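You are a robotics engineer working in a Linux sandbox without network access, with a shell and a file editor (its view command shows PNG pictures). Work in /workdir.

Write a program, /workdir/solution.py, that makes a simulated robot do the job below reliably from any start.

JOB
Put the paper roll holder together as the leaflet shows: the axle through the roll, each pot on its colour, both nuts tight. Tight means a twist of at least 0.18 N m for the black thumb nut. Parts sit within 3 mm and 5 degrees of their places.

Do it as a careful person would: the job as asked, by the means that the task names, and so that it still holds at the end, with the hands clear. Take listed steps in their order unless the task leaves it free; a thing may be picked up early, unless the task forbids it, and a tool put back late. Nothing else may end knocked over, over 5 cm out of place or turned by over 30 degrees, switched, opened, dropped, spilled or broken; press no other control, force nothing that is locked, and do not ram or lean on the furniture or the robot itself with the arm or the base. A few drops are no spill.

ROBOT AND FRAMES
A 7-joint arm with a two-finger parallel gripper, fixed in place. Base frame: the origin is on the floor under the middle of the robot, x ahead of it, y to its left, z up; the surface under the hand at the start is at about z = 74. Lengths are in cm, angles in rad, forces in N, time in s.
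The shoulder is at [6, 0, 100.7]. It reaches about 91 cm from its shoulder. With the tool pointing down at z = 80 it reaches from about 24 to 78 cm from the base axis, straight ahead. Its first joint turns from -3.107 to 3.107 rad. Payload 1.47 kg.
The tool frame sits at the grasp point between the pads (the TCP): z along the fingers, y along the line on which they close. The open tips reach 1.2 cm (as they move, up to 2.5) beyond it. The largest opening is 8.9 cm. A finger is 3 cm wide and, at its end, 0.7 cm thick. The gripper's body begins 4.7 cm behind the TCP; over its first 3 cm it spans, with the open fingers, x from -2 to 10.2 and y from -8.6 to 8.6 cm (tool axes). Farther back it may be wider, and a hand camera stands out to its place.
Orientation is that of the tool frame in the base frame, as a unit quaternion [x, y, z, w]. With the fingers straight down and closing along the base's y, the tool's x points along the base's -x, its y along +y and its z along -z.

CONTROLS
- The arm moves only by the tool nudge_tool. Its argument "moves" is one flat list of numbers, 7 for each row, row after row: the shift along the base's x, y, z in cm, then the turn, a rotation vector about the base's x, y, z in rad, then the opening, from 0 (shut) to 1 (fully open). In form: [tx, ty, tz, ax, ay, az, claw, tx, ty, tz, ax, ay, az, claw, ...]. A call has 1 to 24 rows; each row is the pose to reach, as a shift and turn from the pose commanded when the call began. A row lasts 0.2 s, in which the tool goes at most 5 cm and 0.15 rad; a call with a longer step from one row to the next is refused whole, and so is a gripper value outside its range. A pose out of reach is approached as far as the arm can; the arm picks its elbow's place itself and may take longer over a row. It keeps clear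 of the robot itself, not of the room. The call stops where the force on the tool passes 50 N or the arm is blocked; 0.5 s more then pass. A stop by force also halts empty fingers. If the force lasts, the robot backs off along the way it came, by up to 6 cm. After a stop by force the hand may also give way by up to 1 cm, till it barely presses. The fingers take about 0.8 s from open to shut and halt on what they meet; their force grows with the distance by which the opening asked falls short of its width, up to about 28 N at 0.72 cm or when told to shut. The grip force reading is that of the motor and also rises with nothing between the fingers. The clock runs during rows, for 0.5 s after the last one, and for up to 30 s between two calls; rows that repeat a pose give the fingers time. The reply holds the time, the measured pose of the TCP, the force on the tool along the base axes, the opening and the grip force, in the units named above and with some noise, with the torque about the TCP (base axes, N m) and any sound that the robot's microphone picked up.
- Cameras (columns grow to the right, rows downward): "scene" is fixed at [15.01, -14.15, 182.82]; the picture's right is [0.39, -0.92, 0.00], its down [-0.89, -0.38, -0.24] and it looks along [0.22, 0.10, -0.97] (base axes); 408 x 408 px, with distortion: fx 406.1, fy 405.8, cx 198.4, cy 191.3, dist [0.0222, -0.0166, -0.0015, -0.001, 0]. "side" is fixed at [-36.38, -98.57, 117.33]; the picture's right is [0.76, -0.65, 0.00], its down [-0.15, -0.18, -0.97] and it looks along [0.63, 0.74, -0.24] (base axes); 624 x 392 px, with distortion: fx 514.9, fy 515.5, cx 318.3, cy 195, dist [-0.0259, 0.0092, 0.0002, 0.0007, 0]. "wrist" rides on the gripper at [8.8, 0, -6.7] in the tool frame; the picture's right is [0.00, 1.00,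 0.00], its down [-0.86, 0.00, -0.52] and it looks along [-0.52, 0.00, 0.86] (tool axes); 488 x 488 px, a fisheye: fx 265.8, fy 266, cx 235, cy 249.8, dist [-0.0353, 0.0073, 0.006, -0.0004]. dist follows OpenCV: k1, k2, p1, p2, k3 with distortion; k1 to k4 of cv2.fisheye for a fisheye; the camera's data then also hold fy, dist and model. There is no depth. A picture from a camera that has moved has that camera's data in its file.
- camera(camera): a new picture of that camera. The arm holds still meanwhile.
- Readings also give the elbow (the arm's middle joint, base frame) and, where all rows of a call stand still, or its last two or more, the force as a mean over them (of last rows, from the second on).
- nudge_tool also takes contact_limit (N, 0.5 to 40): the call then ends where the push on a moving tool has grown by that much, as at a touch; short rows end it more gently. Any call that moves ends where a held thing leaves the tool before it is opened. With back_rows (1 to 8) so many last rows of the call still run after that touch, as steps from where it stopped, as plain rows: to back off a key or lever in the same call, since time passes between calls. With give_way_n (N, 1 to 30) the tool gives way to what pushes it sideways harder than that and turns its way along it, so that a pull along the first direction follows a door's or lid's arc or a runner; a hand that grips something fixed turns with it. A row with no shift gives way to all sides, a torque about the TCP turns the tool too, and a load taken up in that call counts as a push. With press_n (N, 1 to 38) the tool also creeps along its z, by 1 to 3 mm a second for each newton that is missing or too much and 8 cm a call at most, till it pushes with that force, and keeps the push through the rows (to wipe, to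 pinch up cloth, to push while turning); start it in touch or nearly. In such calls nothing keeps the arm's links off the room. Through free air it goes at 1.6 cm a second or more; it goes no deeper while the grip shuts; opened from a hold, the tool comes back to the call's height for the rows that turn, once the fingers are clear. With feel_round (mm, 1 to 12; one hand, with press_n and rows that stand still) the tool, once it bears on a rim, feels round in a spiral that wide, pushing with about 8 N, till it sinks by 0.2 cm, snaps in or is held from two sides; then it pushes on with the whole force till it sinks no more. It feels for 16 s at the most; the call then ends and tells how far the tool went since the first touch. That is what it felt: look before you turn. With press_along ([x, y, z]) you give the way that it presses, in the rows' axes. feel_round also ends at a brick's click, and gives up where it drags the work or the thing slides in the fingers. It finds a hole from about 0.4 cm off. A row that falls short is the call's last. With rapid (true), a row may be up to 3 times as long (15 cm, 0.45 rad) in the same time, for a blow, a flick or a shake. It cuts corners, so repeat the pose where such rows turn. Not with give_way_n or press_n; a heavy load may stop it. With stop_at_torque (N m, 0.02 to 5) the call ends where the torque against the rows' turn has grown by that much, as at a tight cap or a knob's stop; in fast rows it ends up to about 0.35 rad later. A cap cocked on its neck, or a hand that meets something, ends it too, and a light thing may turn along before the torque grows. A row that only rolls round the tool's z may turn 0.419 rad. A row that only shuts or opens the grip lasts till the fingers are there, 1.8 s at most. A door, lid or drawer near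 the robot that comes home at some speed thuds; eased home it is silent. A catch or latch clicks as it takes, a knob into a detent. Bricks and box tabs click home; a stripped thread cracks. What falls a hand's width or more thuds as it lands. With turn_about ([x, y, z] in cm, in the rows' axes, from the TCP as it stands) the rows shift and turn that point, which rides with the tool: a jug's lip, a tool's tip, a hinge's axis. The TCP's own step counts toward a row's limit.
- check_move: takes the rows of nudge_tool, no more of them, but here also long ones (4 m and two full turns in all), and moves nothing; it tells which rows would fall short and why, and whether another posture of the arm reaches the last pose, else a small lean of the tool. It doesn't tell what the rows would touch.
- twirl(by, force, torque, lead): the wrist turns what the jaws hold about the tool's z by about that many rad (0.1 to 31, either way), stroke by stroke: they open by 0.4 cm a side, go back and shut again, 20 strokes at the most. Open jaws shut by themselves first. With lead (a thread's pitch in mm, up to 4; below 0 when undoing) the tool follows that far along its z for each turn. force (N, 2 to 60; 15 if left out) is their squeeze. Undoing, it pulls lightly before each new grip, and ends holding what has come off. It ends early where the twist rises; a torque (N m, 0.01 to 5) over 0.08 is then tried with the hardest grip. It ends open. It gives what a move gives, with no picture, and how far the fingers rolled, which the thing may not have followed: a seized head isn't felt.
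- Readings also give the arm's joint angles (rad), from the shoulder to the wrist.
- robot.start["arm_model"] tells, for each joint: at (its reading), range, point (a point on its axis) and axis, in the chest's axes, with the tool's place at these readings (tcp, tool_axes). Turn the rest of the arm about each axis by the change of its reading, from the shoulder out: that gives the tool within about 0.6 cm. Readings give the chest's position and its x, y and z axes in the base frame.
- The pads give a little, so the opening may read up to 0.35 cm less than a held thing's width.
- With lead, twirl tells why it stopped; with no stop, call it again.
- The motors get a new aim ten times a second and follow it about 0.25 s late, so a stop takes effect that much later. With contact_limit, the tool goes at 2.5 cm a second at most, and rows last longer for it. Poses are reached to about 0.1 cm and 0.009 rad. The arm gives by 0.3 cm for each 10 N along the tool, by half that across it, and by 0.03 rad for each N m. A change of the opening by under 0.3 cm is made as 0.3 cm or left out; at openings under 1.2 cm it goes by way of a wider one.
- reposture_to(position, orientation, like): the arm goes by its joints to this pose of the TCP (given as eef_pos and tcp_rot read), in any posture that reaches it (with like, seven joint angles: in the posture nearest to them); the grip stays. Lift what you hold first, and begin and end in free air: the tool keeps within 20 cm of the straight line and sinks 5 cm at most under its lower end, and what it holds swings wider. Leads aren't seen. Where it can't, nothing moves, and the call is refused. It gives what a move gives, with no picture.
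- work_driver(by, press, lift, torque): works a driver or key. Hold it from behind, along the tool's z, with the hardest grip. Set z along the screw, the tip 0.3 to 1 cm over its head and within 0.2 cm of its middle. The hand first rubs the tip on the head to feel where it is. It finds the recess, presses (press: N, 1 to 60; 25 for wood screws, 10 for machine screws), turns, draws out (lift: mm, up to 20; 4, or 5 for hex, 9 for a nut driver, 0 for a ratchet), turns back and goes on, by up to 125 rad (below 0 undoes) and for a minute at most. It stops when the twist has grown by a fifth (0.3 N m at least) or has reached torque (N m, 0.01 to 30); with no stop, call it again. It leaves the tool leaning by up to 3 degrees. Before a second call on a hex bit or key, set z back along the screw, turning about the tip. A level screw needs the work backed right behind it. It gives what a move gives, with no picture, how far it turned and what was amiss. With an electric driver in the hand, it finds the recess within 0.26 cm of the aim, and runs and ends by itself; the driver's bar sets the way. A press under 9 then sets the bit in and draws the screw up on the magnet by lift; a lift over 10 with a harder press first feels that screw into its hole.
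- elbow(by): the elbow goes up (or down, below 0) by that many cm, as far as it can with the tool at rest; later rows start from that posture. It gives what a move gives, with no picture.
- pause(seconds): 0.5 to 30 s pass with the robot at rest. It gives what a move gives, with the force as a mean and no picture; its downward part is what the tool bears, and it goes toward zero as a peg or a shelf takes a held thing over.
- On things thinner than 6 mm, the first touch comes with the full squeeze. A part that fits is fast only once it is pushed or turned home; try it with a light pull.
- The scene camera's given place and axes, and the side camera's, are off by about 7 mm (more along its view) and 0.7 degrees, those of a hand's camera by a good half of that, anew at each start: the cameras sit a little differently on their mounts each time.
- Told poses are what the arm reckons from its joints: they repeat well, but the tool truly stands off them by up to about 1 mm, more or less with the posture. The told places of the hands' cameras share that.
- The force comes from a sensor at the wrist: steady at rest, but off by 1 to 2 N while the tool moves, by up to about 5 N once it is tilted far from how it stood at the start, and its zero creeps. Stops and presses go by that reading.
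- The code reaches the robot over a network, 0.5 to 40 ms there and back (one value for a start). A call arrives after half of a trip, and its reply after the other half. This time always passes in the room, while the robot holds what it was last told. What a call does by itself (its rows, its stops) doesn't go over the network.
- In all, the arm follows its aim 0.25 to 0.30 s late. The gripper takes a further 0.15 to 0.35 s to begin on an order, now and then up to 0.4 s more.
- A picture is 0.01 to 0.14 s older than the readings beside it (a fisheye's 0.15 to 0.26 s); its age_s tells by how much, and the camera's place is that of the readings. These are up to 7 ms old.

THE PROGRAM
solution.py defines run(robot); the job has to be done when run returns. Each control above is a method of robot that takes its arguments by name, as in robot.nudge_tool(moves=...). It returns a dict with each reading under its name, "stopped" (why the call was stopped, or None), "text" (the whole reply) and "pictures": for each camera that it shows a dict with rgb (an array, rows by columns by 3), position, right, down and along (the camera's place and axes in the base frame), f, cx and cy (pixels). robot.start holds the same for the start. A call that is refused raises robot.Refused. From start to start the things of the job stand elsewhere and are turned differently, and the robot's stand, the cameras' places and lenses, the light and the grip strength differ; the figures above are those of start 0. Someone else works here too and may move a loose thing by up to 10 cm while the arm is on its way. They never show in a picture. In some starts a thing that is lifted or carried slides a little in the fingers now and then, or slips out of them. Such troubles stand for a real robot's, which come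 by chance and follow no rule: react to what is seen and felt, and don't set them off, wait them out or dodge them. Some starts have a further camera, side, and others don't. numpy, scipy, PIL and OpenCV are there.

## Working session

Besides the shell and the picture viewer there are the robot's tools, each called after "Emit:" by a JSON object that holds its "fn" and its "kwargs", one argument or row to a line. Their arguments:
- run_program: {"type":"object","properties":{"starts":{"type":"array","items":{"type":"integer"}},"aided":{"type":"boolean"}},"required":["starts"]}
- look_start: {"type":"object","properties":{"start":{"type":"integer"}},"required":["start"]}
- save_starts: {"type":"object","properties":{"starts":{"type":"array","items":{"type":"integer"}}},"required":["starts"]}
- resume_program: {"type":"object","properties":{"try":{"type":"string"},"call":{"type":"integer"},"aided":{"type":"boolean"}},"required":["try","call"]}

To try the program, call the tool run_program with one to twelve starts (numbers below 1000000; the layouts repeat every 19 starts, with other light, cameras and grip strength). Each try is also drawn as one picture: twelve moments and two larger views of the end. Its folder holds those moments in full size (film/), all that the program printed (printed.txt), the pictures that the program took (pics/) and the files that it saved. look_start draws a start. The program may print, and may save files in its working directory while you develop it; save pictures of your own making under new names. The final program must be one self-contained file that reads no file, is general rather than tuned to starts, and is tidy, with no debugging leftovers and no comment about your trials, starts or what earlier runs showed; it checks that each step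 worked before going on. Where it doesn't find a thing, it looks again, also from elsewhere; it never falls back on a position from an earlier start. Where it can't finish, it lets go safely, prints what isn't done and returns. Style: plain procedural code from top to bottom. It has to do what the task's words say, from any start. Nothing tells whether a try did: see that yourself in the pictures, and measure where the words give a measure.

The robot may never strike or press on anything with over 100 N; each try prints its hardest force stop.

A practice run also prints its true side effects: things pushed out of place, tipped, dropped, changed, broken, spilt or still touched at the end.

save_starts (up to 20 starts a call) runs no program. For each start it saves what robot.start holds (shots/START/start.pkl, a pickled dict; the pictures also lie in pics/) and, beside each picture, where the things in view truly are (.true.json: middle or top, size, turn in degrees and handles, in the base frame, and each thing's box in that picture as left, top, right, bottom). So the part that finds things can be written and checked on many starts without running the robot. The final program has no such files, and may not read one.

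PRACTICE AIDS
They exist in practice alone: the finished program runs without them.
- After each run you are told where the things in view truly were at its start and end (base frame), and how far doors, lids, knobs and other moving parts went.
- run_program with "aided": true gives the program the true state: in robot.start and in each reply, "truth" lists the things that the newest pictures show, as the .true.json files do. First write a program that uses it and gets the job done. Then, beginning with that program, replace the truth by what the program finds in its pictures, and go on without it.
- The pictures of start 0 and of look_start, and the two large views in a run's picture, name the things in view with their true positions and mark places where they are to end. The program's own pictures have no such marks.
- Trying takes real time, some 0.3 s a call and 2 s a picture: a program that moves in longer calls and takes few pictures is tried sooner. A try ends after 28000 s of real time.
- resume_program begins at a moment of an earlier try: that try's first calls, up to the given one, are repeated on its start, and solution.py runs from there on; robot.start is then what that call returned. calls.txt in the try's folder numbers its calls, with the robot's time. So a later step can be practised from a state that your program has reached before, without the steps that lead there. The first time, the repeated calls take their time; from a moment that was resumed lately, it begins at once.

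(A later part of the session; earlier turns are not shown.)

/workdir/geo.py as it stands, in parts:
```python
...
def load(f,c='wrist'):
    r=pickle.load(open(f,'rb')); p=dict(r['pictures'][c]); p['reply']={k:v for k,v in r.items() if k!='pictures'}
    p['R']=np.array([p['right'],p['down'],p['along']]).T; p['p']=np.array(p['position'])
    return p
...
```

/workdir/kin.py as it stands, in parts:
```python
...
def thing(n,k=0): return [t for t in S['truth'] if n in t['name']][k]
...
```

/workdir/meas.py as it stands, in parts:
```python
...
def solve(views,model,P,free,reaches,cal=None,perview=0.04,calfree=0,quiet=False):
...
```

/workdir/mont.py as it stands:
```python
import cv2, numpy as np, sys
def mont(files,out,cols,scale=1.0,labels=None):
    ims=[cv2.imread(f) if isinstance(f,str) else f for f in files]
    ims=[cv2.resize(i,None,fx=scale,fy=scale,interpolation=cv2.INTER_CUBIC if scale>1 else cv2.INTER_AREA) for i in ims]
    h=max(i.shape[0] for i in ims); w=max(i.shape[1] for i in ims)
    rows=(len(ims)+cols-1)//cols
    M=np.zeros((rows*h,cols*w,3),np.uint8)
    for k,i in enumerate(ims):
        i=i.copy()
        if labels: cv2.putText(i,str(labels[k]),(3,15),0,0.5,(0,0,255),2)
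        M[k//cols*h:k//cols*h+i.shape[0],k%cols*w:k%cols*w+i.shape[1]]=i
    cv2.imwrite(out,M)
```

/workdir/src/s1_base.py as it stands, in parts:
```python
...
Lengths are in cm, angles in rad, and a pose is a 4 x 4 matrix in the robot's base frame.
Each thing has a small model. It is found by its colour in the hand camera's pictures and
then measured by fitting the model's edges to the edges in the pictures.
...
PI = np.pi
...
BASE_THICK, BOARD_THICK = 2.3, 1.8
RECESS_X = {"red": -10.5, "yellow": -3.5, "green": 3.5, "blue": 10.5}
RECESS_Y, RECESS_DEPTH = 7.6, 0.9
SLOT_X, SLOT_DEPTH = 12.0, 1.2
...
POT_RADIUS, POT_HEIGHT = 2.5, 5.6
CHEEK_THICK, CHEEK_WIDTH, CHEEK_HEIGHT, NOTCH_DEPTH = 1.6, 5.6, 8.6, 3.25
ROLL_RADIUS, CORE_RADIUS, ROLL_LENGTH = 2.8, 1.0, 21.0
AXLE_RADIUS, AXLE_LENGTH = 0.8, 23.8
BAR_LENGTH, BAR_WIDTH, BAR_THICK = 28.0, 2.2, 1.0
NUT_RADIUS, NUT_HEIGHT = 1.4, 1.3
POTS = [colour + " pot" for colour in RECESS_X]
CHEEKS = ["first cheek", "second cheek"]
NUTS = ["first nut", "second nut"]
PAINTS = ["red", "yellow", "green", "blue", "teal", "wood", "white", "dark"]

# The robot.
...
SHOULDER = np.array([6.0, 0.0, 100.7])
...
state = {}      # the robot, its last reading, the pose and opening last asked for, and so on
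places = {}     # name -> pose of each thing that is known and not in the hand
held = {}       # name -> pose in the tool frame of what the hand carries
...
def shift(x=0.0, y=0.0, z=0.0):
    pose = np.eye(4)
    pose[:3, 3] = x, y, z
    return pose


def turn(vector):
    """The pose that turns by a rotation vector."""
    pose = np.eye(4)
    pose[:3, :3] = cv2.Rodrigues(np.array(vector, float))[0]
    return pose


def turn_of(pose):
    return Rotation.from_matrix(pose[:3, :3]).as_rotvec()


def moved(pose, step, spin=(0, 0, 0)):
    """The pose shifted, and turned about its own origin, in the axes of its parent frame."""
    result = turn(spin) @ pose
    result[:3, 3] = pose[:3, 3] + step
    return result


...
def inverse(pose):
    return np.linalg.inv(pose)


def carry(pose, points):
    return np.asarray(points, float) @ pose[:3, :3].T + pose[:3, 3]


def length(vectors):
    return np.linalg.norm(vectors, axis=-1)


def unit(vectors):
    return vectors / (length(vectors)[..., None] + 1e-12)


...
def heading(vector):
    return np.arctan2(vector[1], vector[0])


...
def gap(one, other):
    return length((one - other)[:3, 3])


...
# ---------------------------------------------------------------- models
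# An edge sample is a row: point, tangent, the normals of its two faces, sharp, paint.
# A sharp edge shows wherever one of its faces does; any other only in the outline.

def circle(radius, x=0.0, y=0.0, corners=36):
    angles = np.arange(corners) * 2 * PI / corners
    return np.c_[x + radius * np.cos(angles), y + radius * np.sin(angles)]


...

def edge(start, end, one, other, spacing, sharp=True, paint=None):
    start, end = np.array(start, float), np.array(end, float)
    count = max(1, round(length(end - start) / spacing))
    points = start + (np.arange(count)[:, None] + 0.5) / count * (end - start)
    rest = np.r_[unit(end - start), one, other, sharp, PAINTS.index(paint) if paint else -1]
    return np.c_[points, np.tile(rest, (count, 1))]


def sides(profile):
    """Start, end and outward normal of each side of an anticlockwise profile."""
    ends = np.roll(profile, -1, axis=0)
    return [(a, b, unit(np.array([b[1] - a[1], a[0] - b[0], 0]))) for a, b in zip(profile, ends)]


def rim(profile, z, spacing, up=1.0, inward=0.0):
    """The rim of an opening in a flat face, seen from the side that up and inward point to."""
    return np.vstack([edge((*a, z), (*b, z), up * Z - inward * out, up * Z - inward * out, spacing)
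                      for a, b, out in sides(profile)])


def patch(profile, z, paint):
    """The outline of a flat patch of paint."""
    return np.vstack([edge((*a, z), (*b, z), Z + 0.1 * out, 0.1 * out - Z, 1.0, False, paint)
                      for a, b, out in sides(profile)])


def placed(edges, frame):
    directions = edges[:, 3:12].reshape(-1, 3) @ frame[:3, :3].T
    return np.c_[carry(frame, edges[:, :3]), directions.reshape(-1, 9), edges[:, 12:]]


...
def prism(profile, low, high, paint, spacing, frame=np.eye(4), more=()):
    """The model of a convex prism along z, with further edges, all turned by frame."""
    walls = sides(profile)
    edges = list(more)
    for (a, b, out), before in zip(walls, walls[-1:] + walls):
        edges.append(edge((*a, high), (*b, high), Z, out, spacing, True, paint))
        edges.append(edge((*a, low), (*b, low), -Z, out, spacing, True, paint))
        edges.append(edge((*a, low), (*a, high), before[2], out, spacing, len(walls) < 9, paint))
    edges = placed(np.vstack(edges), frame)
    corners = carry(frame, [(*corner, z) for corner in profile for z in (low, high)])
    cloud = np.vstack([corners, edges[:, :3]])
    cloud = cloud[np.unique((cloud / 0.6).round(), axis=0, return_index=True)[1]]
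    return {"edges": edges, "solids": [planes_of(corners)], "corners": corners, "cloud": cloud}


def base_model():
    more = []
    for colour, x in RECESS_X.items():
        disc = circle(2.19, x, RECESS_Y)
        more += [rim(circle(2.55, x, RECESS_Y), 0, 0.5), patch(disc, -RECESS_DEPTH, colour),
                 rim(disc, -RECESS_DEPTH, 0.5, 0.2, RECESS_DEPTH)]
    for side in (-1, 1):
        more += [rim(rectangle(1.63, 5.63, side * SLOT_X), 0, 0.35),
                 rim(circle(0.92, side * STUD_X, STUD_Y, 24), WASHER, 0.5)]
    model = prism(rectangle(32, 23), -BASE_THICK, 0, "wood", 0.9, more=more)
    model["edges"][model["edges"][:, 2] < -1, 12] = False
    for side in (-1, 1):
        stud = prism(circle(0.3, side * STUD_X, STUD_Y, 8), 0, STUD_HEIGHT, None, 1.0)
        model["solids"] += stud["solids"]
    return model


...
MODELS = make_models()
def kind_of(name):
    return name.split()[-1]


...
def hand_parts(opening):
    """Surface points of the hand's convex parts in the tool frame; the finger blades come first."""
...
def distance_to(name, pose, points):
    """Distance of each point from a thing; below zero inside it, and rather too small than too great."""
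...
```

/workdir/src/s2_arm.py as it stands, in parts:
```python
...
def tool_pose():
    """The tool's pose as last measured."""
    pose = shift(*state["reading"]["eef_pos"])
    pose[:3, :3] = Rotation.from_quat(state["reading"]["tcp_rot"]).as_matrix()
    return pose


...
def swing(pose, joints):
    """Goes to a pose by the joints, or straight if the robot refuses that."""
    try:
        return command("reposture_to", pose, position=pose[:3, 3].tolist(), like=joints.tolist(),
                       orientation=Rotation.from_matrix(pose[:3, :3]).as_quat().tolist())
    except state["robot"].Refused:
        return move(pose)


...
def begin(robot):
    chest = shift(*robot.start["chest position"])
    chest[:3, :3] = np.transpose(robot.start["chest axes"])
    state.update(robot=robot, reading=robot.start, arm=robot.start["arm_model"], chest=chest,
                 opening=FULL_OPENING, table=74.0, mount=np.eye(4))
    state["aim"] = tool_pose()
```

View /workdir/v/a.png

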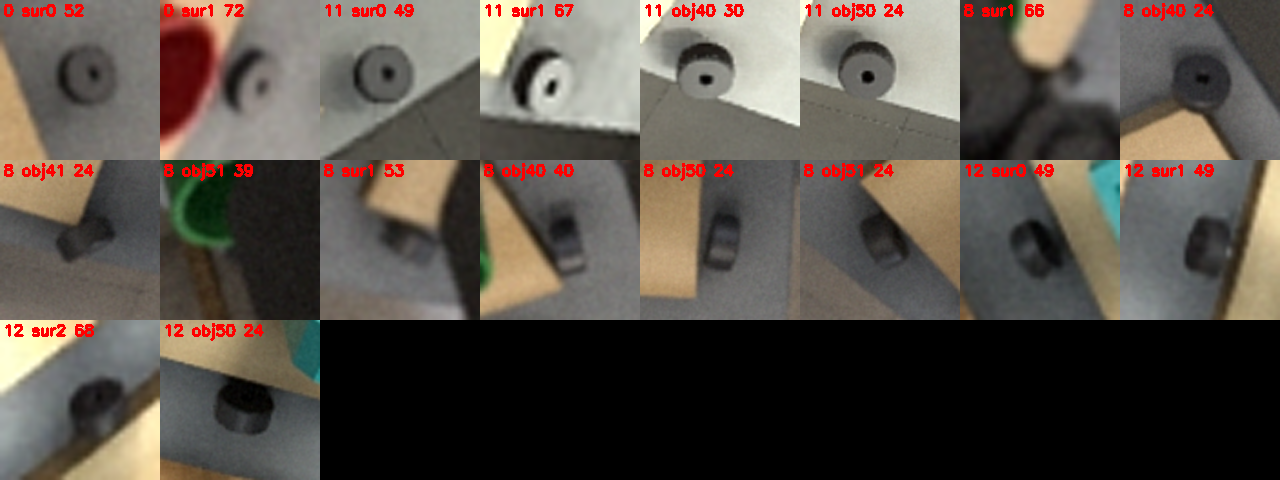

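```bash
cd /workdir; python3 - <<'E'
s=open('src/s1_base.py').read()
s=s.replace('RECESS_Y, RECESS_DEPTH = 7.6, 0.9','RECESS_Y, RECESS_DEPTH = 7.6, 1.0')
s=s.replace('PAINTS = ["red", "yellow", "green", "blue", "teal", "wood", "white", "dark"]','PAINTS = ["red", "yellow", "green", "blue", "teal", "wood", "white", "dark", "edge"]')
s=s.replace('''# An edge sample is a row: point, tangent, the normals of its two faces, sharp, paint.
# A sharp edge shows wherever one of its faces does; any other only in the outline.
''','''# An edge sample is a row: point, tangent, the normals of its two faces, sort, paint.
# A sharp edge shows wherever one of its faces does, a round one only in the outline,
# and a rough one serves only to bring the model near.

ROUGH, ROUND, SHARP = range(3)

''')
s=s.replace('sharp=True, paint=None','sort=SHARP, paint=None').replace('one, other, sharp, PAINTS','one, other, sort, PAINTS')
s=s.replace('1.0, False, paint)','1.0, ROUGH, paint)').replace('spacing, True, paint','spacing, SHARP, paint')
s=s.replace('''        edges.append(edge((*a, low), (*a, high), before[2], out, spacing, len(walls) < 9, paint))''','''        edges.append(edge((*a, low), (*a, high), before[2], out, spacing, sort, paint))''')
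s=s.replace('''    edges = list(more)
''','''    edges, sort = list(more), SHARP if len(walls) < 9 else ROUND
''')
s=s.replace('''< -1, 12] = False''','''< -1.1, 12] = ROUGH''')
s=s.replace('patch(disc, -RECESS_DEPTH, colour)','patch(disc, -0.9, colour)').replace('rim(disc, -RECESS_DEPTH, 0.5, 0.2, RECESS_DEPTH)','rim(disc, -0.9, 0.5, 0.2, 0.9)')
s=s.replace('''"corners": corners, "cloud": cloud}''','''"corners": corners, "cloud": cloud,
            "paint": paint, "radius": length(corners).max()}''')
open('src/s1_base.py','w').write(s)
E
cat > src/s3_vision.py <<'E'


# ---------------------------------------------------------------- pictures

def camera_of(view):
    """The hand camera's pose for a picture, with the measured error of its mount taken out."""
    return view["told"] @ state["mount"]


def project(view, points):
    """Pixels of points in the hand camera's fisheye picture."""
    camera = camera_of(view)
    local = (points - camera[:3, 3]) @ camera[:3, :3]
    radius = np.hypot(local[..., 0], local[..., 1]) + 1e-9
    angle = np.minimum(np.arctan2(radius, local[..., 2]), 1.4)
    scale = angle * np.polyval(view["lens"], angle * angle) / radius
    return local[..., :2] * scale[..., None] * view["focal"] + view["centre"]


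def sample(image, pixels):
    """An image's values between its pixels; zero outside it."""
    flat = pixels.reshape(-1, 2)
    grid = np.resize(flat, (len(flat) // 1024 + 1, 1024, 2)).astype(np.float32)
    values = cv2.remap(image, grid, None, cv2.INTER_LINEAR)
    return values.reshape(-1, *image.shape[2:])[:len(flat)].reshape(*pixels.shape[:-1], *image.shape[2:])


def ramp(values, zero, one):
    return np.clip((values - zero) / (one - zero), 0, 1)


def paint_maps(view, rgb):
    """For each paint, how well each pixel matches it, after taking out the colour cast."""
    free = view["free"] > 0.5
    soft = cv2.GaussianBlur(rgb, (0, 0), 0.8) + 1
    pixels = soft[free & (soft.max(axis=2) > 40) & (soft.max(axis=2) < 240)][::5]
    chroma, cast = np.log(pixels / pixels.mean(axis=1, keepdims=True)), np.zeros(3)
    for tolerance in (0.3, 0.15):
        grey = np.ptp(chroma - cast, axis=1) < tolerance
        if grey.sum() > 100:
            cast = np.median(chroma[grey], axis=0)
    state["casts"].append(cast)
    gain = np.exp(-np.median(state["casts"], axis=0)).astype(np.float32)
    hue, strength, light = cv2.split(cv2.cvtColor(soft * gain, cv2.COLOR_RGB2HSV))
    hue = (hue + 60) % 360 - 60
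    strength *= ramp(light, 6, 16)

    def band(low, high, least):
        return (ramp(hue, low - 3, low + 3) * ramp(hue, high + 3, high - 3)
                * ramp(strength, least - 0.06, least + 0.06))

    yellow = band(34, 72, 0.38) * ramp(strength + 0.02 * (hue - 40), 0.58, 0.7)
    greyness = ramp(strength, 0.3, 0.16)
    level = np.log(light + 8)
    size = int(np.clip(2.2 * view["focal"][0] / max(camera_of(view)[2, 3] - state["table"], 8), 7, 61)) | 1
    hollow = cv2.morphologyEx(level, cv2.MORPH_BLACKHAT, np.ones((size, size)))
    wood = band(19, 62, 0.2) * (1 - yellow)
    bright = np.percentile(light[free], 97)
    slope = np.hypot(*[length(cv2.Sobel(np.log(soft + 12), -1, *order)) for order in ((1, 0), (0, 1))])
    maps = [band(-25, 17, 0.33), yellow, band(80, 148, 0.32), band(207, 255, 0.32), band(150, 200, 0.28), wood,
            ramp(strength, 0.24, 0.14) * ramp(light / bright, 0.45, 0.7),
            ramp(hollow, 0.08, 0.5) * np.maximum(greyness, ramp(light, 45, 25)),
            ramp(slope / np.median(slope[free]), 2.0, 6.0)]
    return {paint: image.astype(np.float32) for paint, image in zip(PAINTS, maps)}


def make_view(picture, tool, opening):
    told = shift(*picture["position"])
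    told[:3, :3] = np.transpose([picture["right"], picture["down"], picture["along"]])
    view = {"told": told, "tool": tool, "lens": np.r_[picture["dist"][::-1], 1],
            "focal": np.array([picture["f"], picture["fy"]]), "centre": np.array([picture["cx"], picture["cy"]])}
    rgb = picture["rgb"].astype(np.float32)
    rows, columns = np.indices(rgb.shape[:2])
    free = np.hypot(columns - picture["cx"], rows - picture["cy"]) < 0.97 * picture["f"]
    free = (free & (rows < picture["cy"] + 0.57 * picture["f"])).astype(np.uint8)
    for part in hand_parts(round(opening, 1))[:8]:
        hull = cv2.convexHull(project(view, carry(tool, part)).astype(np.int32))
        cv2.fillConvexPoly(free, hull, 0)
    margin = 7 if state["calibrated"] else 41
    view["free"] = cv2.erode(free, np.ones((margin, margin)), borderValue=1).astype(np.float32)
    view["free"][:3], view["free"][:, :3], view["free"][:, -3:] = 0, 0, 0
    view["paints"] = paint_maps(view, rgb)
    view["image"] = cv2.GaussianBlur(np.sqrt(rgb + 10), (0, 0), 0.6)
    view["grain"] = np.median(length(np.diff(view["image"], axis=1))[view["free"][:, 1:] > 0]) + 0.02
    return view


def take_view():
    """A picture of the hand camera, once the arm has come to rest."""
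    state["reading"] = state["robot"].pause(seconds=0.5)
    picture = state["robot"].camera(camera="wrist")["pictures"]["wrist"]
    return make_view(picture, tool_pose(), state["reading"]["opening"])


def known_in(view):
    """Poses of the things on the table and in the hand when a picture was taken."""
    return {**places, **{name: view["tool"] @ grip for name, grip in held.items()}}


def in_sight(view, points, but):
    """Which points show in a picture, as far as the hand and the other known things tell."""
    eye = camera_of(view)[:3, 3]
    seen = sample(view["free"], project(view, points)) > 0.99
    sights = points - eye
    for name, pose in known_in(view).items():
        centre = pose[:3, 3] - eye
        share = np.clip(sights @ centre / (sights * sights).sum(axis=1), 0, 1)
        near = seen & (length(share[:, None] * sights - centre) < MODELS[name]["radius"])
        if name in but or not near.any():
            continue
        planes = MODELS[name]["solids"][0]
        start = planes[:, :3] @ carry(inverse(pose), eye) + planes[:, 3] + (0.2 if name in SUPPORTS else -0.05)
        rate = sights[near] @ pose[:3, :3] @ planes[:, :3].T + 1e-9
        cross = -start / rate
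        seen[near] = (np.where(rate < 0, cross, 0).max(axis=1).clip(0)
                      > np.where(rate > 0, cross, 1).min(axis=1).clip(None, 1))
    return seen


def edges_in(view, name, pose, by_paint):
    """The model's edge samples that show in a picture, with their pixels and outward pixel normals."""
    edges = MODELS[name]["edges"]
    sights = carry(inverse(pose), camera_of(view)[:3, 3]) - edges[:, :3]
    one, other = (sights * edges[:, 6:9]).sum(axis=1) > 0, (sights * edges[:, 9:12]).sum(axis=1) > 0
    if by_paint:
        edges = edges[(one != other) & (edges[:, 13] >= 0)]
    else:
        edges = edges[((edges[:, 12] == SHARP) & (one | other)) | ((edges[:, 12] == ROUND) & (one != other))]
    edges = placed(edges, pose)
    edges = edges[in_sight(view, edges[:, :3], [name])]
    points = edges[:, :3]
    pixels = project(view, points)
    along = unit(project(view, points + 0.01 * edges[:, 3:6]) - pixels)
    normals = along[:, ::-1] * (1, -1)
    outward = project(view, points + 0.01 * (edges[:, 6:9] + edges[:, 9:12])) - pixels
    normals *= np.where((outward * normals).sum(axis=1) < 0, -1, 1)[:, None]
    return edges, pixels, normals


def peaks(response, offsets, reach):
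    """For each row the offset and the height of its best peak, nearer ones being preferred."""
    before, middle, after = response[:, :-2], response[:, 1:-1], response[:, 2:]
    tops = middle * (middle >= before) * (middle >= after)
    best = np.arange(len(tops)), (tops * np.exp(-(offsets[1:-1] / reach) ** 2)).argmax(axis=1)
    bend = np.minimum(before[best] - 2 * middle[best] + after[best], -1e-9)
    fraction = np.clip(0.5 * (before[best] - after[best]) / bend, -1, 1)
    return offsets[1:-1][best[1]] + fraction * (offsets[1] - offsets[0]), tops[best]


def paint_steps(view, edges, pixels, normals, reach):
    """Where along each normal the thing's paint ends, and how clearly."""
    offsets = np.arange(-14, 15) * max(reach / 9, 0.5)
    lines = pixels[:, None] + offsets[:, None] * normals[:, None]
    profile = np.zeros(lines.shape[:2])
    for paint in np.unique(edges[:, 13]):
        profile[edges[:, 13] == paint] = sample(view["paints"][PAINTS[int(paint)]], lines[edges[:, 13] == paint])
    sums = np.cumsum(profile, axis=1)
    response = (2 * sums[:, 4:-4] - sums[:, :-8] - sums[:, 8:]) / 4
    free = sample(view["free"], lines) > 0.99
    response *= free[:, 2:-6] & free[:, 7:-1]
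    offset, height = peaks(response, offsets[4:-4] + (offsets[1] - offsets[0]) / 2, 1.5 * reach)
    return offset, ramp(height, 0.15, 0.6)


def picture_steps(view, pixels, normals, reach):
    """Where along each normal the picture has an edge, and how clearly."""
    offsets = np.arange(-reach - 1.5, reach + 1.6, 0.375)
    lines = pixels[:, None] + offsets[:, None] * normals[:, None]
    along = (normals[:, ::-1] * (1, -1))[:, None]
    profile = sum(sample(view["image"], lines + side * along) for side in (-1.5, -0.5, 0.5, 1.5)) / 4
    offset, height = peaks(length(profile[:, 4:] - profile[:, :-4]), offsets[2:-2], reach)
    return offset, ramp(height / view["grain"], 1.5, 4.0)


def pixels_per_cm(view, pose):
    return view["focal"][0] / max(gap(camera_of(view), pose), 8)


def constraints(view, name, pose, reach, by_paint):
    """Edge points, how a shift of each moves it across its edge in pixels, the offsets found and weights."""
    edges, pixels, normals = edges_in(view, name, pose, by_paint)
    points = edges[:, :3]
    if by_paint:
        offset, clear = paint_steps(view, edges, pixels, normals, reach)
    else:
        offset, clear = picture_steps(view, pixels, normals, reach)
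    slopes = np.stack([((project(view, points + 0.01 * axis) - pixels) * normals).sum(axis=1) * 100
                       for axis in (X, Y, Z)], axis=1)
    scale = max(0.4, reach / (2 if by_paint else 3.5))
    return points, slopes, offset, clear / (1 + (offset / scale) ** 2) / (2.5 * scale) ** 2


def stages(view, name, pose, rough):
    """The reach in pixels of each round of a fit, and whether it goes by paint; rough is the doubt in cm."""
    scale = pixels_per_cm(view, pose)
    by_paint = kind_of(name) not in ("nut", "axle")
    coarse = [(max(3.0, share * rough * scale), by_paint) for share in (1, 1, 0.6, 0.35, 0.2) if share * rough > 0.25]
    return coarse + [(max(reach, cm * scale), False) for reach, cm in ((3, 0.25), (2, 0.15), (1.5, 0.1), (1.5, 0.07))]


def fit(name, guess, views, doubt, rough, frame=np.eye(4)):
    """The pose near a guess at which a model's edges best match the pictures.

    doubt tells how far the guess may be off: three shifts and three turns, in the axes of frame.
    """
    axes = np.kron(np.eye(2), frame[:3, :3])
    prior = axes @ np.diag(1 / np.square(doubt)) @ axes.T
    pose = guess
    for rounds in zip(*[stages(view, name, guess, rough) for view in views]):
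        matrix = prior + np.diag([2.0] * 3 + [2.0 * MODELS[name]["radius"] ** 2] * 3)
        pull = prior @ np.r_[(guess - pose)[:3, 3], turn_of(guess @ inverse(pose))]
        for view, (reach, by_paint) in zip(views, rounds):
            points, slopes, offset, weight = constraints(view, name, pose, reach, by_paint)
            rows = np.c_[slopes, np.cross(points - pose[:3, 3], slopes)]
            matrix += rows.T @ (weight[:, None] * rows)
            pull += rows.T @ (weight * offset)
        step = np.linalg.solve(matrix, pull)
        pose = moved(pose, step[:3], step[3:])
    return pose


def agreement(name, pose, views):
    """The share of a model's edges that the pictures bear out, and their number less those they don't."""
    good, count, painted, outline = 0.0, 0, 0.0, 0
    for view in views:
        near = max(0.9, 0.07 * pixels_per_cm(view, pose))
        edges, pixels, normals = edges_in(view, name, pose, False)
        offset, clear = picture_steps(view, pixels, normals, 1.5 * near)
        good += (clear * ramp(abs(offset), 1.5 * near, 0.5 * near)).sum()
        count += len(edges)
        edges, pixels, normals = edges_in(view, name, pose, True)
        inside = pixels - 2.5 * near * normals
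        for paint in np.unique(edges[:, 13]):
            painted += sample(view["paints"][PAINTS[int(paint)]], inside[edges[:, 13] == paint]).sum()
        outline += len(edges)
    paint = 1.0 if kind_of(name) in ("nut", "axle") else ramp(painted / max(outline, 1), 0.1, 0.6)
    return paint * good / max(count, 40), paint * good - 0.45 * count


def calibrate(views, rough):
    """Fits the base and the error of the camera's mount together, and with them the table's height."""
    first = places["base"]
    slack = np.zeros((len(views), 3))
    prior = 1 / np.square([3, 3, 1.0, 0.002, 0.002, 0.1] + [0.7] * 3 + [0.012] * 3 + [0.03] * slack.size)
    for rounds in zip(*[stages(view, "base", first, rough) for view in views]):
        base = places["base"]
        matrix = np.diag(prior)
        pull = prior * np.r_[(first - base)[:3, 3], turn_of(first @ inverse(base)),
                             -state["mount"][:3, 3], -turn_of(state["mount"]), -slack.ravel()]
        for index, (view, (reach, by_paint)) in enumerate(zip(views, rounds)):
            points, slopes, offset, weight = constraints(view, "base", moved(base, slack[index]), reach, by_paint)
            camera = camera_of(view)
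            rows = np.zeros((len(points), len(prior)))
            rows[:, :12] = np.c_[slopes, np.cross(points - base[:3, 3], slopes), -slopes @ view["told"][:3, :3],
                                 -np.cross(points - camera[:3, 3], slopes) @ view["told"][:3, :3]]
            rows[:, 12 + 3 * index:15 + 3 * index] = slopes
            matrix += rows.T @ (weight[:, None] * rows)
            pull += rows.T @ (weight * offset)
        step = np.linalg.solve(matrix, pull)
        places["base"] = moved(base, step[:3], step[3:6])
        state["mount"] = moved(state["mount"], step[6:9], step[9:12])
        slack += step[12:].reshape(-1, 3)
    state["table"] = places["base"][2, 3] - BASE_THICK
E
python3 - <<'E'
s=open('/workdir/src/s1_base.py').read()
s=s.replace('NUTS = ["first nut", "second nut"]\n','NUTS = ["first nut", "second nut"]\nSUPPORTS = ["base", "roll board", "parts board"]\n')
open('/workdir/src/s1_base.py','w').write(s)
s=open('/workdir/src/s2_arm.py').read()
s=s.replace('mount=np.eye(4))','mount=np.eye(4), calibrated=False, casts=[])')
open('/workdir/src/s2_arm.py','w').write(s)
E
cat > dev.py <<'E'
import sys,pickle,glob,json,time,os
from mont import mont
for f in sorted(glob.glob('/workdir/src/s[1-9]_*.py')): exec(compile(open(f).read(),f,'exec'))
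np.set_printoptions(precision=2,suppress=True,linewidth=200)
def fake(s):
    class R: start=pickle.load(open(f'/workdir/shots/{s%19}/start.pkl','rb'))
    places.clear(); held.clear(); begin(R); return R.start['truth'] if 'truth' in R.start else None
def truth(s):
    d={}
    for f in sorted(glob.glob(f'/workdir/shots/{s%19}/pics/*.true.json')):
        for t in json.load(open(f))['things']: d[(t['name'],tuple(t['centre']))]=t
    return list(d.values())
def lv(f):
    r=pickle.load(open(f,'rb')); state['reading']=r; v=make_view(r['pictures']['wrist'],tool_pose(),r['opening']); v['rgb']=r['pictures']['wrist']['rgb']; v['file']=f; return v
def draw(v,names=None,s=1,crop=None,poses=None):
    im=cv2.resize(v['rgb'][...,::-1],None,fx=s,fy=s,interpolation=cv2.INTER_CUBIC); K=poses or known_in(v); U=[]
    for n in names or K:
        e,uv,nn=edges_in(v,n,K[n],False); U.append(uv)
        for u in (uv+.5)*s-.5: cv2.circle(im,(int(round(u[0])),int(round(u[1]))),0 if s<2 else 1,(255,0,255),-1)
    if crop:
        U=np.vstack(U) if sum(map(len,U)) else np.array([[244,244]]); c=(U.min(0)+U.max(0))/2*s; im=cv2.getRectSubPix(im,(crop,crop),(round(c[0]),round(c[1])))
    return im
def desc(p): return '%s yaw%.1f tilt%.1f'%(p[:3,3],np.degrees(heading(p[:3,0])),np.degrees(np.arccos(np.clip(p[2,2],-1,1))))
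E
cat > t1.py <<'E'
from dev import *
for s in (0,1,8,11,12,16):
    fake(s); V=[lv(f) for f in sorted(glob.glob(f'runs/005_start{s}/sur*.pkl')+glob.glob(f'runs/005_start{s}/cal*.pkl'))]
    t=[t for t in truth(s) if 'holder base' in t['name']][0]
    places['base']=shift(t['centre'][0]+.8,t['centre'][1]-.6,76.3)@turn(np.radians(t['yaw']+2)*Z)
    t0=time.time(); calibrate(V,2.5); calibrate(V,0)
    print(s,t['centre'],t['yaw'],desc(places['base']),'mount',state['mount'][:3,3],turn_of(state['mount'])*1000,'%.1fs'%(time.time()-t0),np.array([agreement('base',places['base'],[v])[0] for v in V]),np.array([v['grain'] for v in V[:2]]))
    if s==11:
        v=V[-2]; P=v['paints']; g=lambda a:cv2.cvtColor((a*255).astype(np.uint8),cv2.COLOR_GRAY2BGR)
        col=(np.dstack([P['blue']+P['teal'],P['green']+P['yellow']+P['teal']+.3*P['wood'],P['red']+P['yellow']+.5*P['wood']]).clip(0,1)*255*(.4+.6*v['free'][...,None])).astype(np.uint8)
        mont([draw(v),col,g(P['white']),g(P['dark']),g(P['edge']),draw(V[1])],'v/a.png',3)
E
python3 t1.py
```

```text
0 [41.5, 14.2, 76.1] -2.0 [41.52 14.21 76.32] yaw-2.3 tilt0.1 mount [-0.09  0.63  0.27] [ 3.97 -0.78 -4.92] 0.2s [0.96 0.93 0.96 0.95 0.94 0.9  0.92] [0.11 0.13]
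1 [42.2, 2.6, 76.1] -97.0 [42.09  2.62 76.4 ] yaw-97.0 tilt0.2 mount [-0.06 -0.07  0.53] [ -2.76   5.6  -10.31] 0.2s [0.97 0.96 0.98 0.96 0.91 0.91] [0.08 0.08]
8 [49.5, 12.9, 76.1] -96.0 [49.55 13.02 76.4 ] yaw-96.4 tilt0.2 mount [-0.18  0.12  0.26] [1.23 2.25 5.96] 0.2s [0.93 0.93 0.91 0.92 0.87 0.9 ] [0.13 0.14]
11 [29.6, 38.8, 76.1] -47.0 [29.62 38.75 76.25] yaw-47.3 tilt0.2 mount [ 0.48  0.54 -0.37] [-0.09  9.13 -9.48] 0.2s [0.98 0.97 0.97 0.93 0.98 0.89 0.9 ] [0.1 0.1]
12 [31.7, 49.8, 76.1] -46.0 [31.71 49.91 76.52] yaw-45.8 tilt0.1 mount [-0.34 -0.14  0.45] [5.04 4.53 4.24] 0.2s [0.97 0.98 0.94 0.95 0.97 0.94 0.94] [0.11 0.12]
16 [44.5, 13.0, 76.1] 85.0 [44.58 12.87 76.31] yaw84.6 tilt0.1 mount [-0.39  0.64  0.03] [3.82 4.02 0.37] 0.2s [0.98 0.94 0.92 0.98 0.89 0.93] [0.09 0.09]
```

View /workdir/v/a.png

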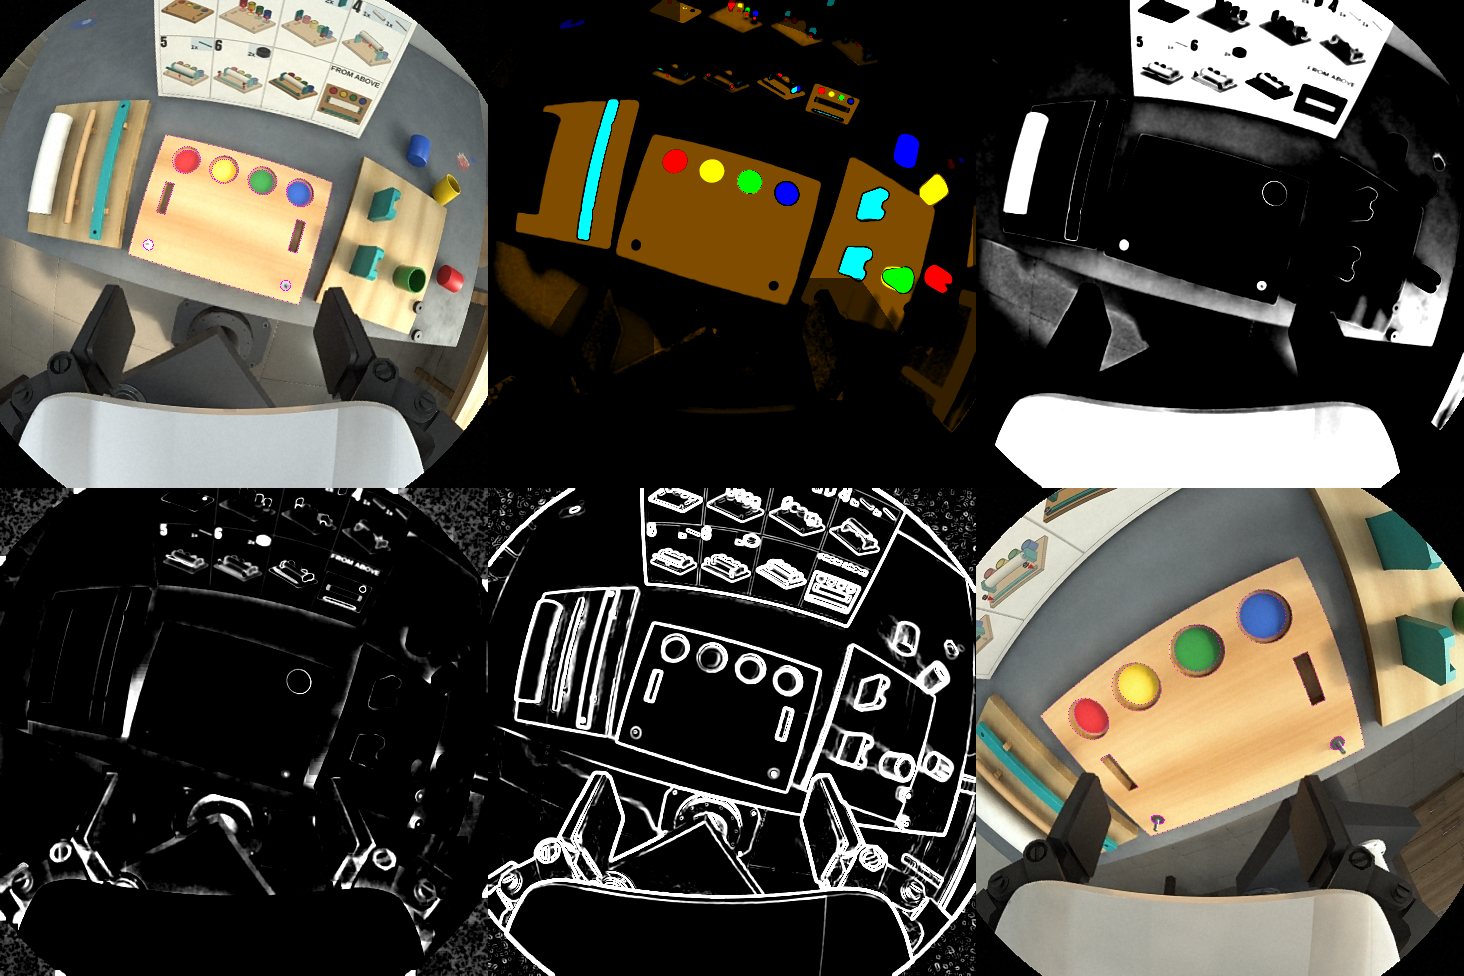

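```bash
cd /workdir; cat > src/s4_find.py <<'E'


# ---------------------------------------------------------------- finding things

LEVEL = (3, 3, 0.05, 0.003, 0.003, 0.3)     # doubts for a fit: the thing lies flat at a known height,
FREE = (3, 3, 1.0, 0.5, 0.5, 0.5)           # or it may lie in any way
GOOD = 0.6                                  # the share of its edges that a thing must show


def level_at(points):
    """The height of the table, or of the board that lies on it, under each point."""
    levels = np.full(len(points), state["table"])
    for name in SUPPORTS:
        if name in places:
            local = carry(inverse(places[name]), points)
            levels[(abs(local[:, :2]) < MODELS[name]["corners"].max(axis=0)[:2]).all(axis=1)] = places[name][2, 3]
    return levels


def rests(name):
    """The usual ways in which a thing lies on a surface at z = 0, each with the turn after which it repeats."""
    on_side, on_face = turn(PI / 2 * X), turn(PI / 2 * Y)
    return {
        "base": [(shift(z=BASE_THICK), 2 * PI)],
        "board": [(shift(z=BOARD_THICK), PI)],
        "leaflet": [(shift(), PI)],
        "pot": [(shift(z=POT_HEIGHT / 2), 0), (shift(z=POT_RADIUS) @ on_side, PI)],
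        "cheek": [(shift(z=CHEEK_HEIGHT / 2 - SLOT_DEPTH), PI), (shift(z=CHEEK_THICK / 2) @ on_face, PI),
                  (shift(z=CHEEK_WIDTH / 2) @ on_side, PI)],
        "roll": [(shift(z=ROLL_RADIUS - 0.3), PI)],
        "axle": [(shift(z=AXLE_RADIUS), PI), (shift(z=AXLE_RADIUS + 1), PI)],
        "bar": [(shift(z=BAR_THICK), PI)],
        "nut": [(shift(z=NUT_HEIGHT / 2), 0), (shift(z=NUT_RADIUS) @ on_side, PI)],
    }[kind_of(name)]


def probes(name, rest):
    """Groups of points round a resting thing, each with a paint and a weight: above 0 where it should show."""
    model = MODELS[name]
    cloud = carry(rest, model["cloud"])
    cloud = cloud[np.random.default_rng(0).permutation(len(cloud))[:30]]
    corners = carry(rest, model["corners"])
    middle, half = (corners.max(axis=0) + corners.min(axis=0)) / 2, np.ptp(corners, axis=0) / 2
    inside = middle + (cloud - middle) * (1 - np.clip(half / 4, 0.3, 1.0) / half)
    footprint = corners[ConvexHull(corners[:, :2]).vertices, :2]
    border = np.vstack([edge((*a, 0), (*b, 0), out, out, 0.2) for a, b, out in sides(footprint)])
    border = border[np.linspace(0, len(border), 24, endpoint=False).astype(int)]
    outline = border[:, :3] + Z * (0 if name == "leaflet" else middle[2])
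    outside = outline + 1.2 * border[:, 6:9]
    groups = [(inside, model["paint"], 1.0), (outside, model["paint"], -0.7)]
    if name == "base":
        groups += [(carry(rest, np.c_[circle(1.2, x, RECESS_Y, 4), np.full(4, -0.5)]), colour, 0.5)
                   for colour, x in RECESS_X.items()]
    if kind_of(name) == "nut":
        groups += [(outline, "edge", 0.7), (outside, "edge", -0.5)]
    if name == "axle":
        groups = [(inside, "wood", 0.5), (outline, "edge", 1.0), (outside, "edge", -0.5)]
    return middle, half, groups


def paint_at(views, paint, points, least=False):
    """The paint at points: its mean, or its least, over the pictures that show them."""
    values, seen = [], []
    for view in views:
        pixels = project(view, points)
        values.append(sample(view["paints"][paint], pixels))
        seen.append(sample(view["free"], pixels) > 0.5)
    values, seen = np.array(values), np.array(seen)
    if least:
        return np.where(seen.any(axis=0), np.where(seen, values, 1).min(axis=0), 0.4)
    return ((values * seen).sum(axis=0) + 0.06) / (seen.sum(axis=0) + 0.2)


def taken(name, points):
    """Which points lie in another known thing."""
    result = np.zeros(len(points), bool)
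    for other, pose in places.items():
        if other != name and (other not in SUPPORTS or name in SUPPORTS) and (name, other) != ("axle", "roll"):
            result |= distance_to(other, pose, points) < (6 if name in SUPPORTS and other in SUPPORTS else 0.3)
    return result


def sweep(name, views, centre, radius, count):
    """The resting poses within radius of a centre that best match the paints in the pictures."""
    model, found = MODELS[name], []
    for rest, period in rests(name):
        middle, half, groups = probes(name, rest)
        steps = np.clip(half[:2] / 3, 0.4, 2.0)
        grid = np.stack(np.meshgrid(*[np.arange(-radius, radius, step) for step in steps], 0), axis=-1).reshape(-1, 3)
        grid = grid[length(grid) < radius]
        for yaw in np.arange(0, period + 1e-6, np.clip(1.6 * steps.min() / half[:2].max(), 0.05, PI / 6)):
            spin = turn(yaw * Z)
            spots = carry(spin, grid) + centre
            spots[:, 2] = state["table"] if name in SUPPORTS + ["leaflet"] else level_at(spots)
            tests = spots[:, None] + carry(spin, groups[0][0][:3])
            spots = spots[paint_at(views, model["paint"], tests).mean(axis=1) > (0.12 if name in NUTS else 0.4)]
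            spots = spots[~taken(name, spots + middle)]
            if len(spots):
                score = sum(weight * paint_at(views, paint, spots[:, None] + carry(spin, points),
                                              weight < 0).mean(axis=1) for points, paint, weight in groups)
                for _ in range(count):
                    best = score.argmax()
                    found.append((score[best], shift(*spots[best]) @ spin @ rest))
                    score[length(spots - spots[best]) < 2.5] = -9
    poses = []
    for score, pose in sorted(found, key=lambda entry: -entry[0]):
        if score > 0.1 and len(poses) < count and all(gap(pose, other) > 0.6 * model["radius"] + 1 for other in poses):
            poses.append(pose)
    return poses


def other_ways(name, pose):
    """Poses at the same place from which to try again: the thing's rests, and leaning ones."""
    kind, at = kind_of(name), shift(*pose[:3, 3])
    if kind in ("pot", "nut"):
        return [at] + [at @ turn(yaw * Z) @ turn(lean * X) for lean, turns in ((PI / 2, 4), (PI / 4, 6))
                       for yaw in np.arange(turns) * (PI if lean > 1 else 2 * PI) / turns]
    if kind == "cheek":
        return [at @ turn(yaw * Z) @ turn(lean * Y) @ turn(roll * X) for yaw in np.arange(8) * PI / 4
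                for lean in (0, 0.5, 1.1) for roll in (0, PI / 2) if lean or yaw < PI]
    if kind in ("roll", "axle", "bar"):
        return [pose @ turn(pitch * Y) @ turn(roll * X) for pitch in (-0.3, -0.12, 0.12, 0.3)
                for roll in ((0, PI / 4, PI / 2, -PI / 4) if kind == "bar" else (0,))]
    return []


def flips(name):
    """Half turns that leave a thing's outline almost as it was."""
    return {"pot": [turn(PI * X)], "cheek": [turn(PI * axis) for axis in (X, Y, Z)]}.get(kind_of(name), [])


def best_fit(name, starts, views, doubt, rough):
    """The best of the fits from several starts, with its share and merit."""
    fits = [fit(name, start, views, doubt, rough) for start in starts]
    fits = [pose for pose in fits if not taken(name, pose[None, :3, 3])[0]]
    return max([(pose, *agreement(name, pose, views)) for pose in fits], key=lambda entry: entry[2],
               default=(None, 0.0, -np.inf))


def refine(name, guess, views, rough=1.2):
    """The pose, share and merit of a thing near a guess, however it lies there."""
    if name in SUPPORTS + ["leaflet"]:
        return best_fit(name, [guess], views, LEVEL, 2 * rough)
    best = best_fit(name, [guess], views, FREE, rough)
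    if best[1] < 0.85:
        ways = other_ways(name, guess)
        best = max(best, best_fit(name, ways, views, FREE, rough), key=lambda entry: entry[2])
    if best[0] is not None:
        ways = [best[0] @ flip for flip in flips(name)]
        best = max(best, best_fit(name, ways, views, FREE, 0), key=lambda entry: entry[2])
    return best


def search(name, views, centre, radius):
    """The likeliest poses of a thing within radius of a centre, the best first, each with share and merit."""
    starts = sweep(name, views, centre, radius, 8 if name in NUTS + ["axle"] else 3)
    found = [refine(name, start, views) for start in starts]
    return sorted([entry for entry in found if entry[0] is not None], key=lambda entry: -entry[1])
E
cat > t2.py <<'E'
from dev import *
KEY={'base':'holder base','leaflet':'leaflet','bar':'guide bar','roll':'drawing','axle':'axle','board':'board','cheek':'cheek','nut':'nut'}
def err(s,n,p):
    T=[t for t in truth(s) if (n.split()[0] if 'pot' in n else KEY[kind_of(n)]) in t['name']]
    if not T: return 'no truth '+desc(p)
    t=min(T,key=lambda t:length(np.array(t['centre'])[:2]-p[:2,3])); d=p[:3,3]-t['centre']
    if n in SUPPORTS+['leaflet']: d[2]=0
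    return 'err %.1f tilt %.0f/%d yaw %.0f/%d'%(length(d),np.degrees(np.arccos(np.clip(p[2,2],-1,1))),t['tilt'],np.degrees(heading(p[:3,0])),t['yaw'])
if __name__=='__main__':
  for s in map(int,sys.argv[1:]):
    fake(s); F=sorted(glob.glob(f'runs/005_start{s}/sur*.pkl')); C=sorted(glob.glob(f'runs/005_start{s}/cal*.pkl')); V=[lv(f) for f in F]
    t0=time.time(); st=sweep('base',V[-2:-1],SHOULDER,85,1); places['base']=st[0]; print('==',s,'base',err(s,'base',st[0]),'%.1fs'%(time.time()-t0))
    calibrate(V+[lv(f) for f in C],3); state['calibrated']=True; V=[lv(f) for f in F+C]
    for n in ['leaflet','bar','roll','roll board','parts board','axle']+POTS+CHEEKS+NUTS:
        t0=time.time(); c,r=(places['base'][:3,3],45) if n=='leaflet' else (places['roll'][:3,3],15) if n in('roll board','axle') else (places['base'][:3,3],70)
        R=search(n,V,c,r)
        if R: places[n]=R[0][0]
        print('%-12s'%n,err(s,n,R[0][0]) if R else None,' '.join('%.2f'%e[1] for e in R),'%.1fs'%(time.time()-t0))
    mont([draw(v) for v in V[:3]],f'v/s{s}.png',3)
E
python3 t2.py 11 12 > o1.txt & python3 t2.py 0 8 >o2.txt; wait; cat o1.txt o2.txt
```

```text
== 11 base err 2.0 tilt 0/0 yaw -51/-47 0.3s
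leaflet      no truth [52.12 61.45 74.02] yaw47.2 tilt0.2 0.70 0.13 0.10 0.7s
bar          err 0.1 tilt 2/0 yaw 50/50 0.83 0.49 0.09 8.7s
roll         err 0.2 tilt 1/0 yaw 50/50 0.90 0.23 2.7s
roll board   no truth [ 8.73 64.29 75.75] yaw50.3 tilt0.2 0.96 0.2s
parts board  no truth [54.59 17.02 75.81] yaw38.1 tilt0.2 0.97 0.42 0.04 0.8s
axle         err 15.0 tilt 2/0 yaw 142/50 0.69 0.59 0.36 0.31 5.4s
red pot      err 0.1 tilt 90/91 yaw 38/-143 0.90 0.52 0.31 2.7s
yellow pot   err 0.2 tilt 29/25 yaw 119/-132 0.86 0.60 0.54 4.0s
green pot    err 0.3 tilt 5/0 yaw 6/117 0.56 0.49 0.15 4.3s
blue pot     err 0.1 tilt 91/90 yaw 123/-56 0.88 0.54 1.9s
first cheek  err 0.1 tilt 0/0 yaw -52/-52 0.95 0.92 0.45 18.2s
second cheek err 0.1 tilt 0/0 yaw -52/-52 0.92 0.45 0.39 18.4s
first nut    err 0.4 tilt 6/0 yaw -1/150 0.92 0.82 0.76 0.74 0.66 0.47 0.40 0.40 29.8s
second nut   err 0.7 tilt 8/180 yaw -2/19 0.82 0.76 0.74 0.66 0.59 0.47 0.40 0.40 31.2s
== 12 base err 1.0 tilt 0/0 yaw -51/-46 0.3s
leaflet      no truth [27.31 55.02 74.23] yaw138.8 tilt0.1 0.16 0.08 0.07 0.8s
bar          err 0.2 tilt 4/0 yaw 52/52 0.83 0.45 0.02 8.5s
roll         err 0.3 tilt 1/0 yaw 51/52 0.90 0.50 0.43 4.2s
roll board   err 67.7 tilt 0/0 yaw 52/-46 0.98 0.2s
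parts board  err 0.1 tilt 0/0 yaw 44/-46 0.95 0.33 0.8s
axle         err 14.9 tilt 2/0 yaw 141/52 0.77 0.65 0.51 0.47 0.22 6.2s
red pot      err 0.1 tilt 2/0 yaw 11/-8 0.62 0.58 0.04 3.7s
yellow pot   err 0.3 tilt 92/90 yaw 131/130 0.90 0.55 1.8s
green pot    err 0.3 tilt 4/0 yaw 2/-30 0.56 0.14 0.06 4.1s
blue pot     err 0.3 tilt 30/26 yaw 124/151 0.79 0.50 0.48 3.9s
first cheek  err 0.3 tilt 1/0 yaw -45/-46 0.92 0.91 0.37 19.0s
second cheek err 0.3 tilt 0/0 yaw -45/-46 0.91 0.58 0.37 18.5s
first nut    err 64.2 tilt 102/90 yaw 69/-132 0.99 0.85 0.83 0.70 0.68 0.62 0.58 0.52 29.6s
second nut   err 23.5 tilt 74/90 yaw -40/-132 0.85 0.83 0.70 0.68 0.62 0.62 0.58 0.52 31.1s
== 0 base err 0.8 tilt 0/0 yaw -5/-2 0.3s
leaflet      no truth [70.15 13.55 74.11] yaw1.7 tilt0.2 0.63 0.17 0.08 0.8s
bar          err 0.1 tilt 0/0 yaw 173/-7 0.84 0.45 0.15 8.9s
roll         err 0.2 tilt 2/0 yaw -7/-7 0.76 0.22 0.19 3.5s
roll board   err 6.1 tilt 0/0 yaw -7/-97 0.62 0.08 0.4s
parts board  err 64.8 tilt 0/0 yaw -1/-97 0.92 0.10 0.09 0.8s
axle         err 0.3 tilt 1/0 yaw 173/-7 0.66 0.36 0.31 0.19 6.2s
red pot      err 1.0 tilt 164/0 yaw -176/-16 0.77 0.32 0.05 4.3s
yellow pot   err 0.2 tilt 92/90 yaw 86/-93 0.88 0.50 0.01 3.6s
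green pot    err 0.7 tilt 158/0 yaw 169/158 0.63 0.10 0.02 4.4s
blue pot     err 2.0 tilt 162/0 yaw -124/-171 0.70 0.52 2.7s
first cheek  err 0.1 tilt 2/0 yaw -91/-91 0.87 0.84 0.37 17.4s
second cheek err 0.1 tilt 1/0 yaw -93/-91 0.84 0.37 0.26 19.2s
first nut    err 0.2 tilt 4/180 yaw -3/-48 0.88 0.77 0.62 0.60 0.51 0.40 0.00 0.00 28.1s
second nut   err 0.2 tilt 3/0 yaw 3/-133 0.77 0.62 0.60 0.51 0.40 0.40 0.00 0.00 30.8s
== 8 base err 2.1 tilt 0/0 yaw -85/-96 0.3s
leaflet      no truth [75.27 13.07 74.2 ] yaw177.2 tilt0.2 0.55 0.14 0.08 0.7s
bar          err 0.2 tilt 2/0 yaw 7/7 0.84 0.21 0.07 7.5s
roll         err 0.2 tilt 3/0 yaw 7/7 0.78 3.0s
roll board   err 69.7 tilt 0/0 yaw 7/-95 0.86 0.2s
parts board  err 0.1 tilt 0/0 yaw 175/-95 0.91 0.21 0.09 0.7s
axle         err 15.0 tilt 1/0 yaw 97/7 0.75 0.53 0.36 0.31 0.24 5.6s
red pot      err 3.9 tilt 7/0 yaw 1/-95 0.82 0.72 0.00 3.1s
yellow pot   err 3.8 tilt 102/0 yaw 8/45 0.72 0.69 2.3s
green pot    err 38.7 tilt 88/0 yaw 138/-17 0.02 0.01 3.2s
blue pot     err 1.4 tilt 43/0 yaw -172/-10 0.62 0.28 0.23 3.4s
first cheek  err 0.9 tilt 176/0 yaw -76/-95 0.72 0.38 0.26 16.0s
second cheek err 2.4 tilt 144/0 yaw -127/-95 0.38 0.26 0.17 16.2s
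first nut    err 0.3 tilt 99/90 yaw 66/76 0.69 0.53 0.50 0.46 0.44 0.43 0.37 0.00 28.5s
second nut   err 2.1 tilt 41/90 yaw -75/76 0.53 0.50 0.46 0.44 0.43 0.37 0.37 0.00 29.2s
```

```bash
cd /workdir; python3 - <<'E'
from mont import mont
mont(['v/s0.png','v/s8.png','v/s12.png'],'v/a.png',1)
E
```

```text
(no output)
```

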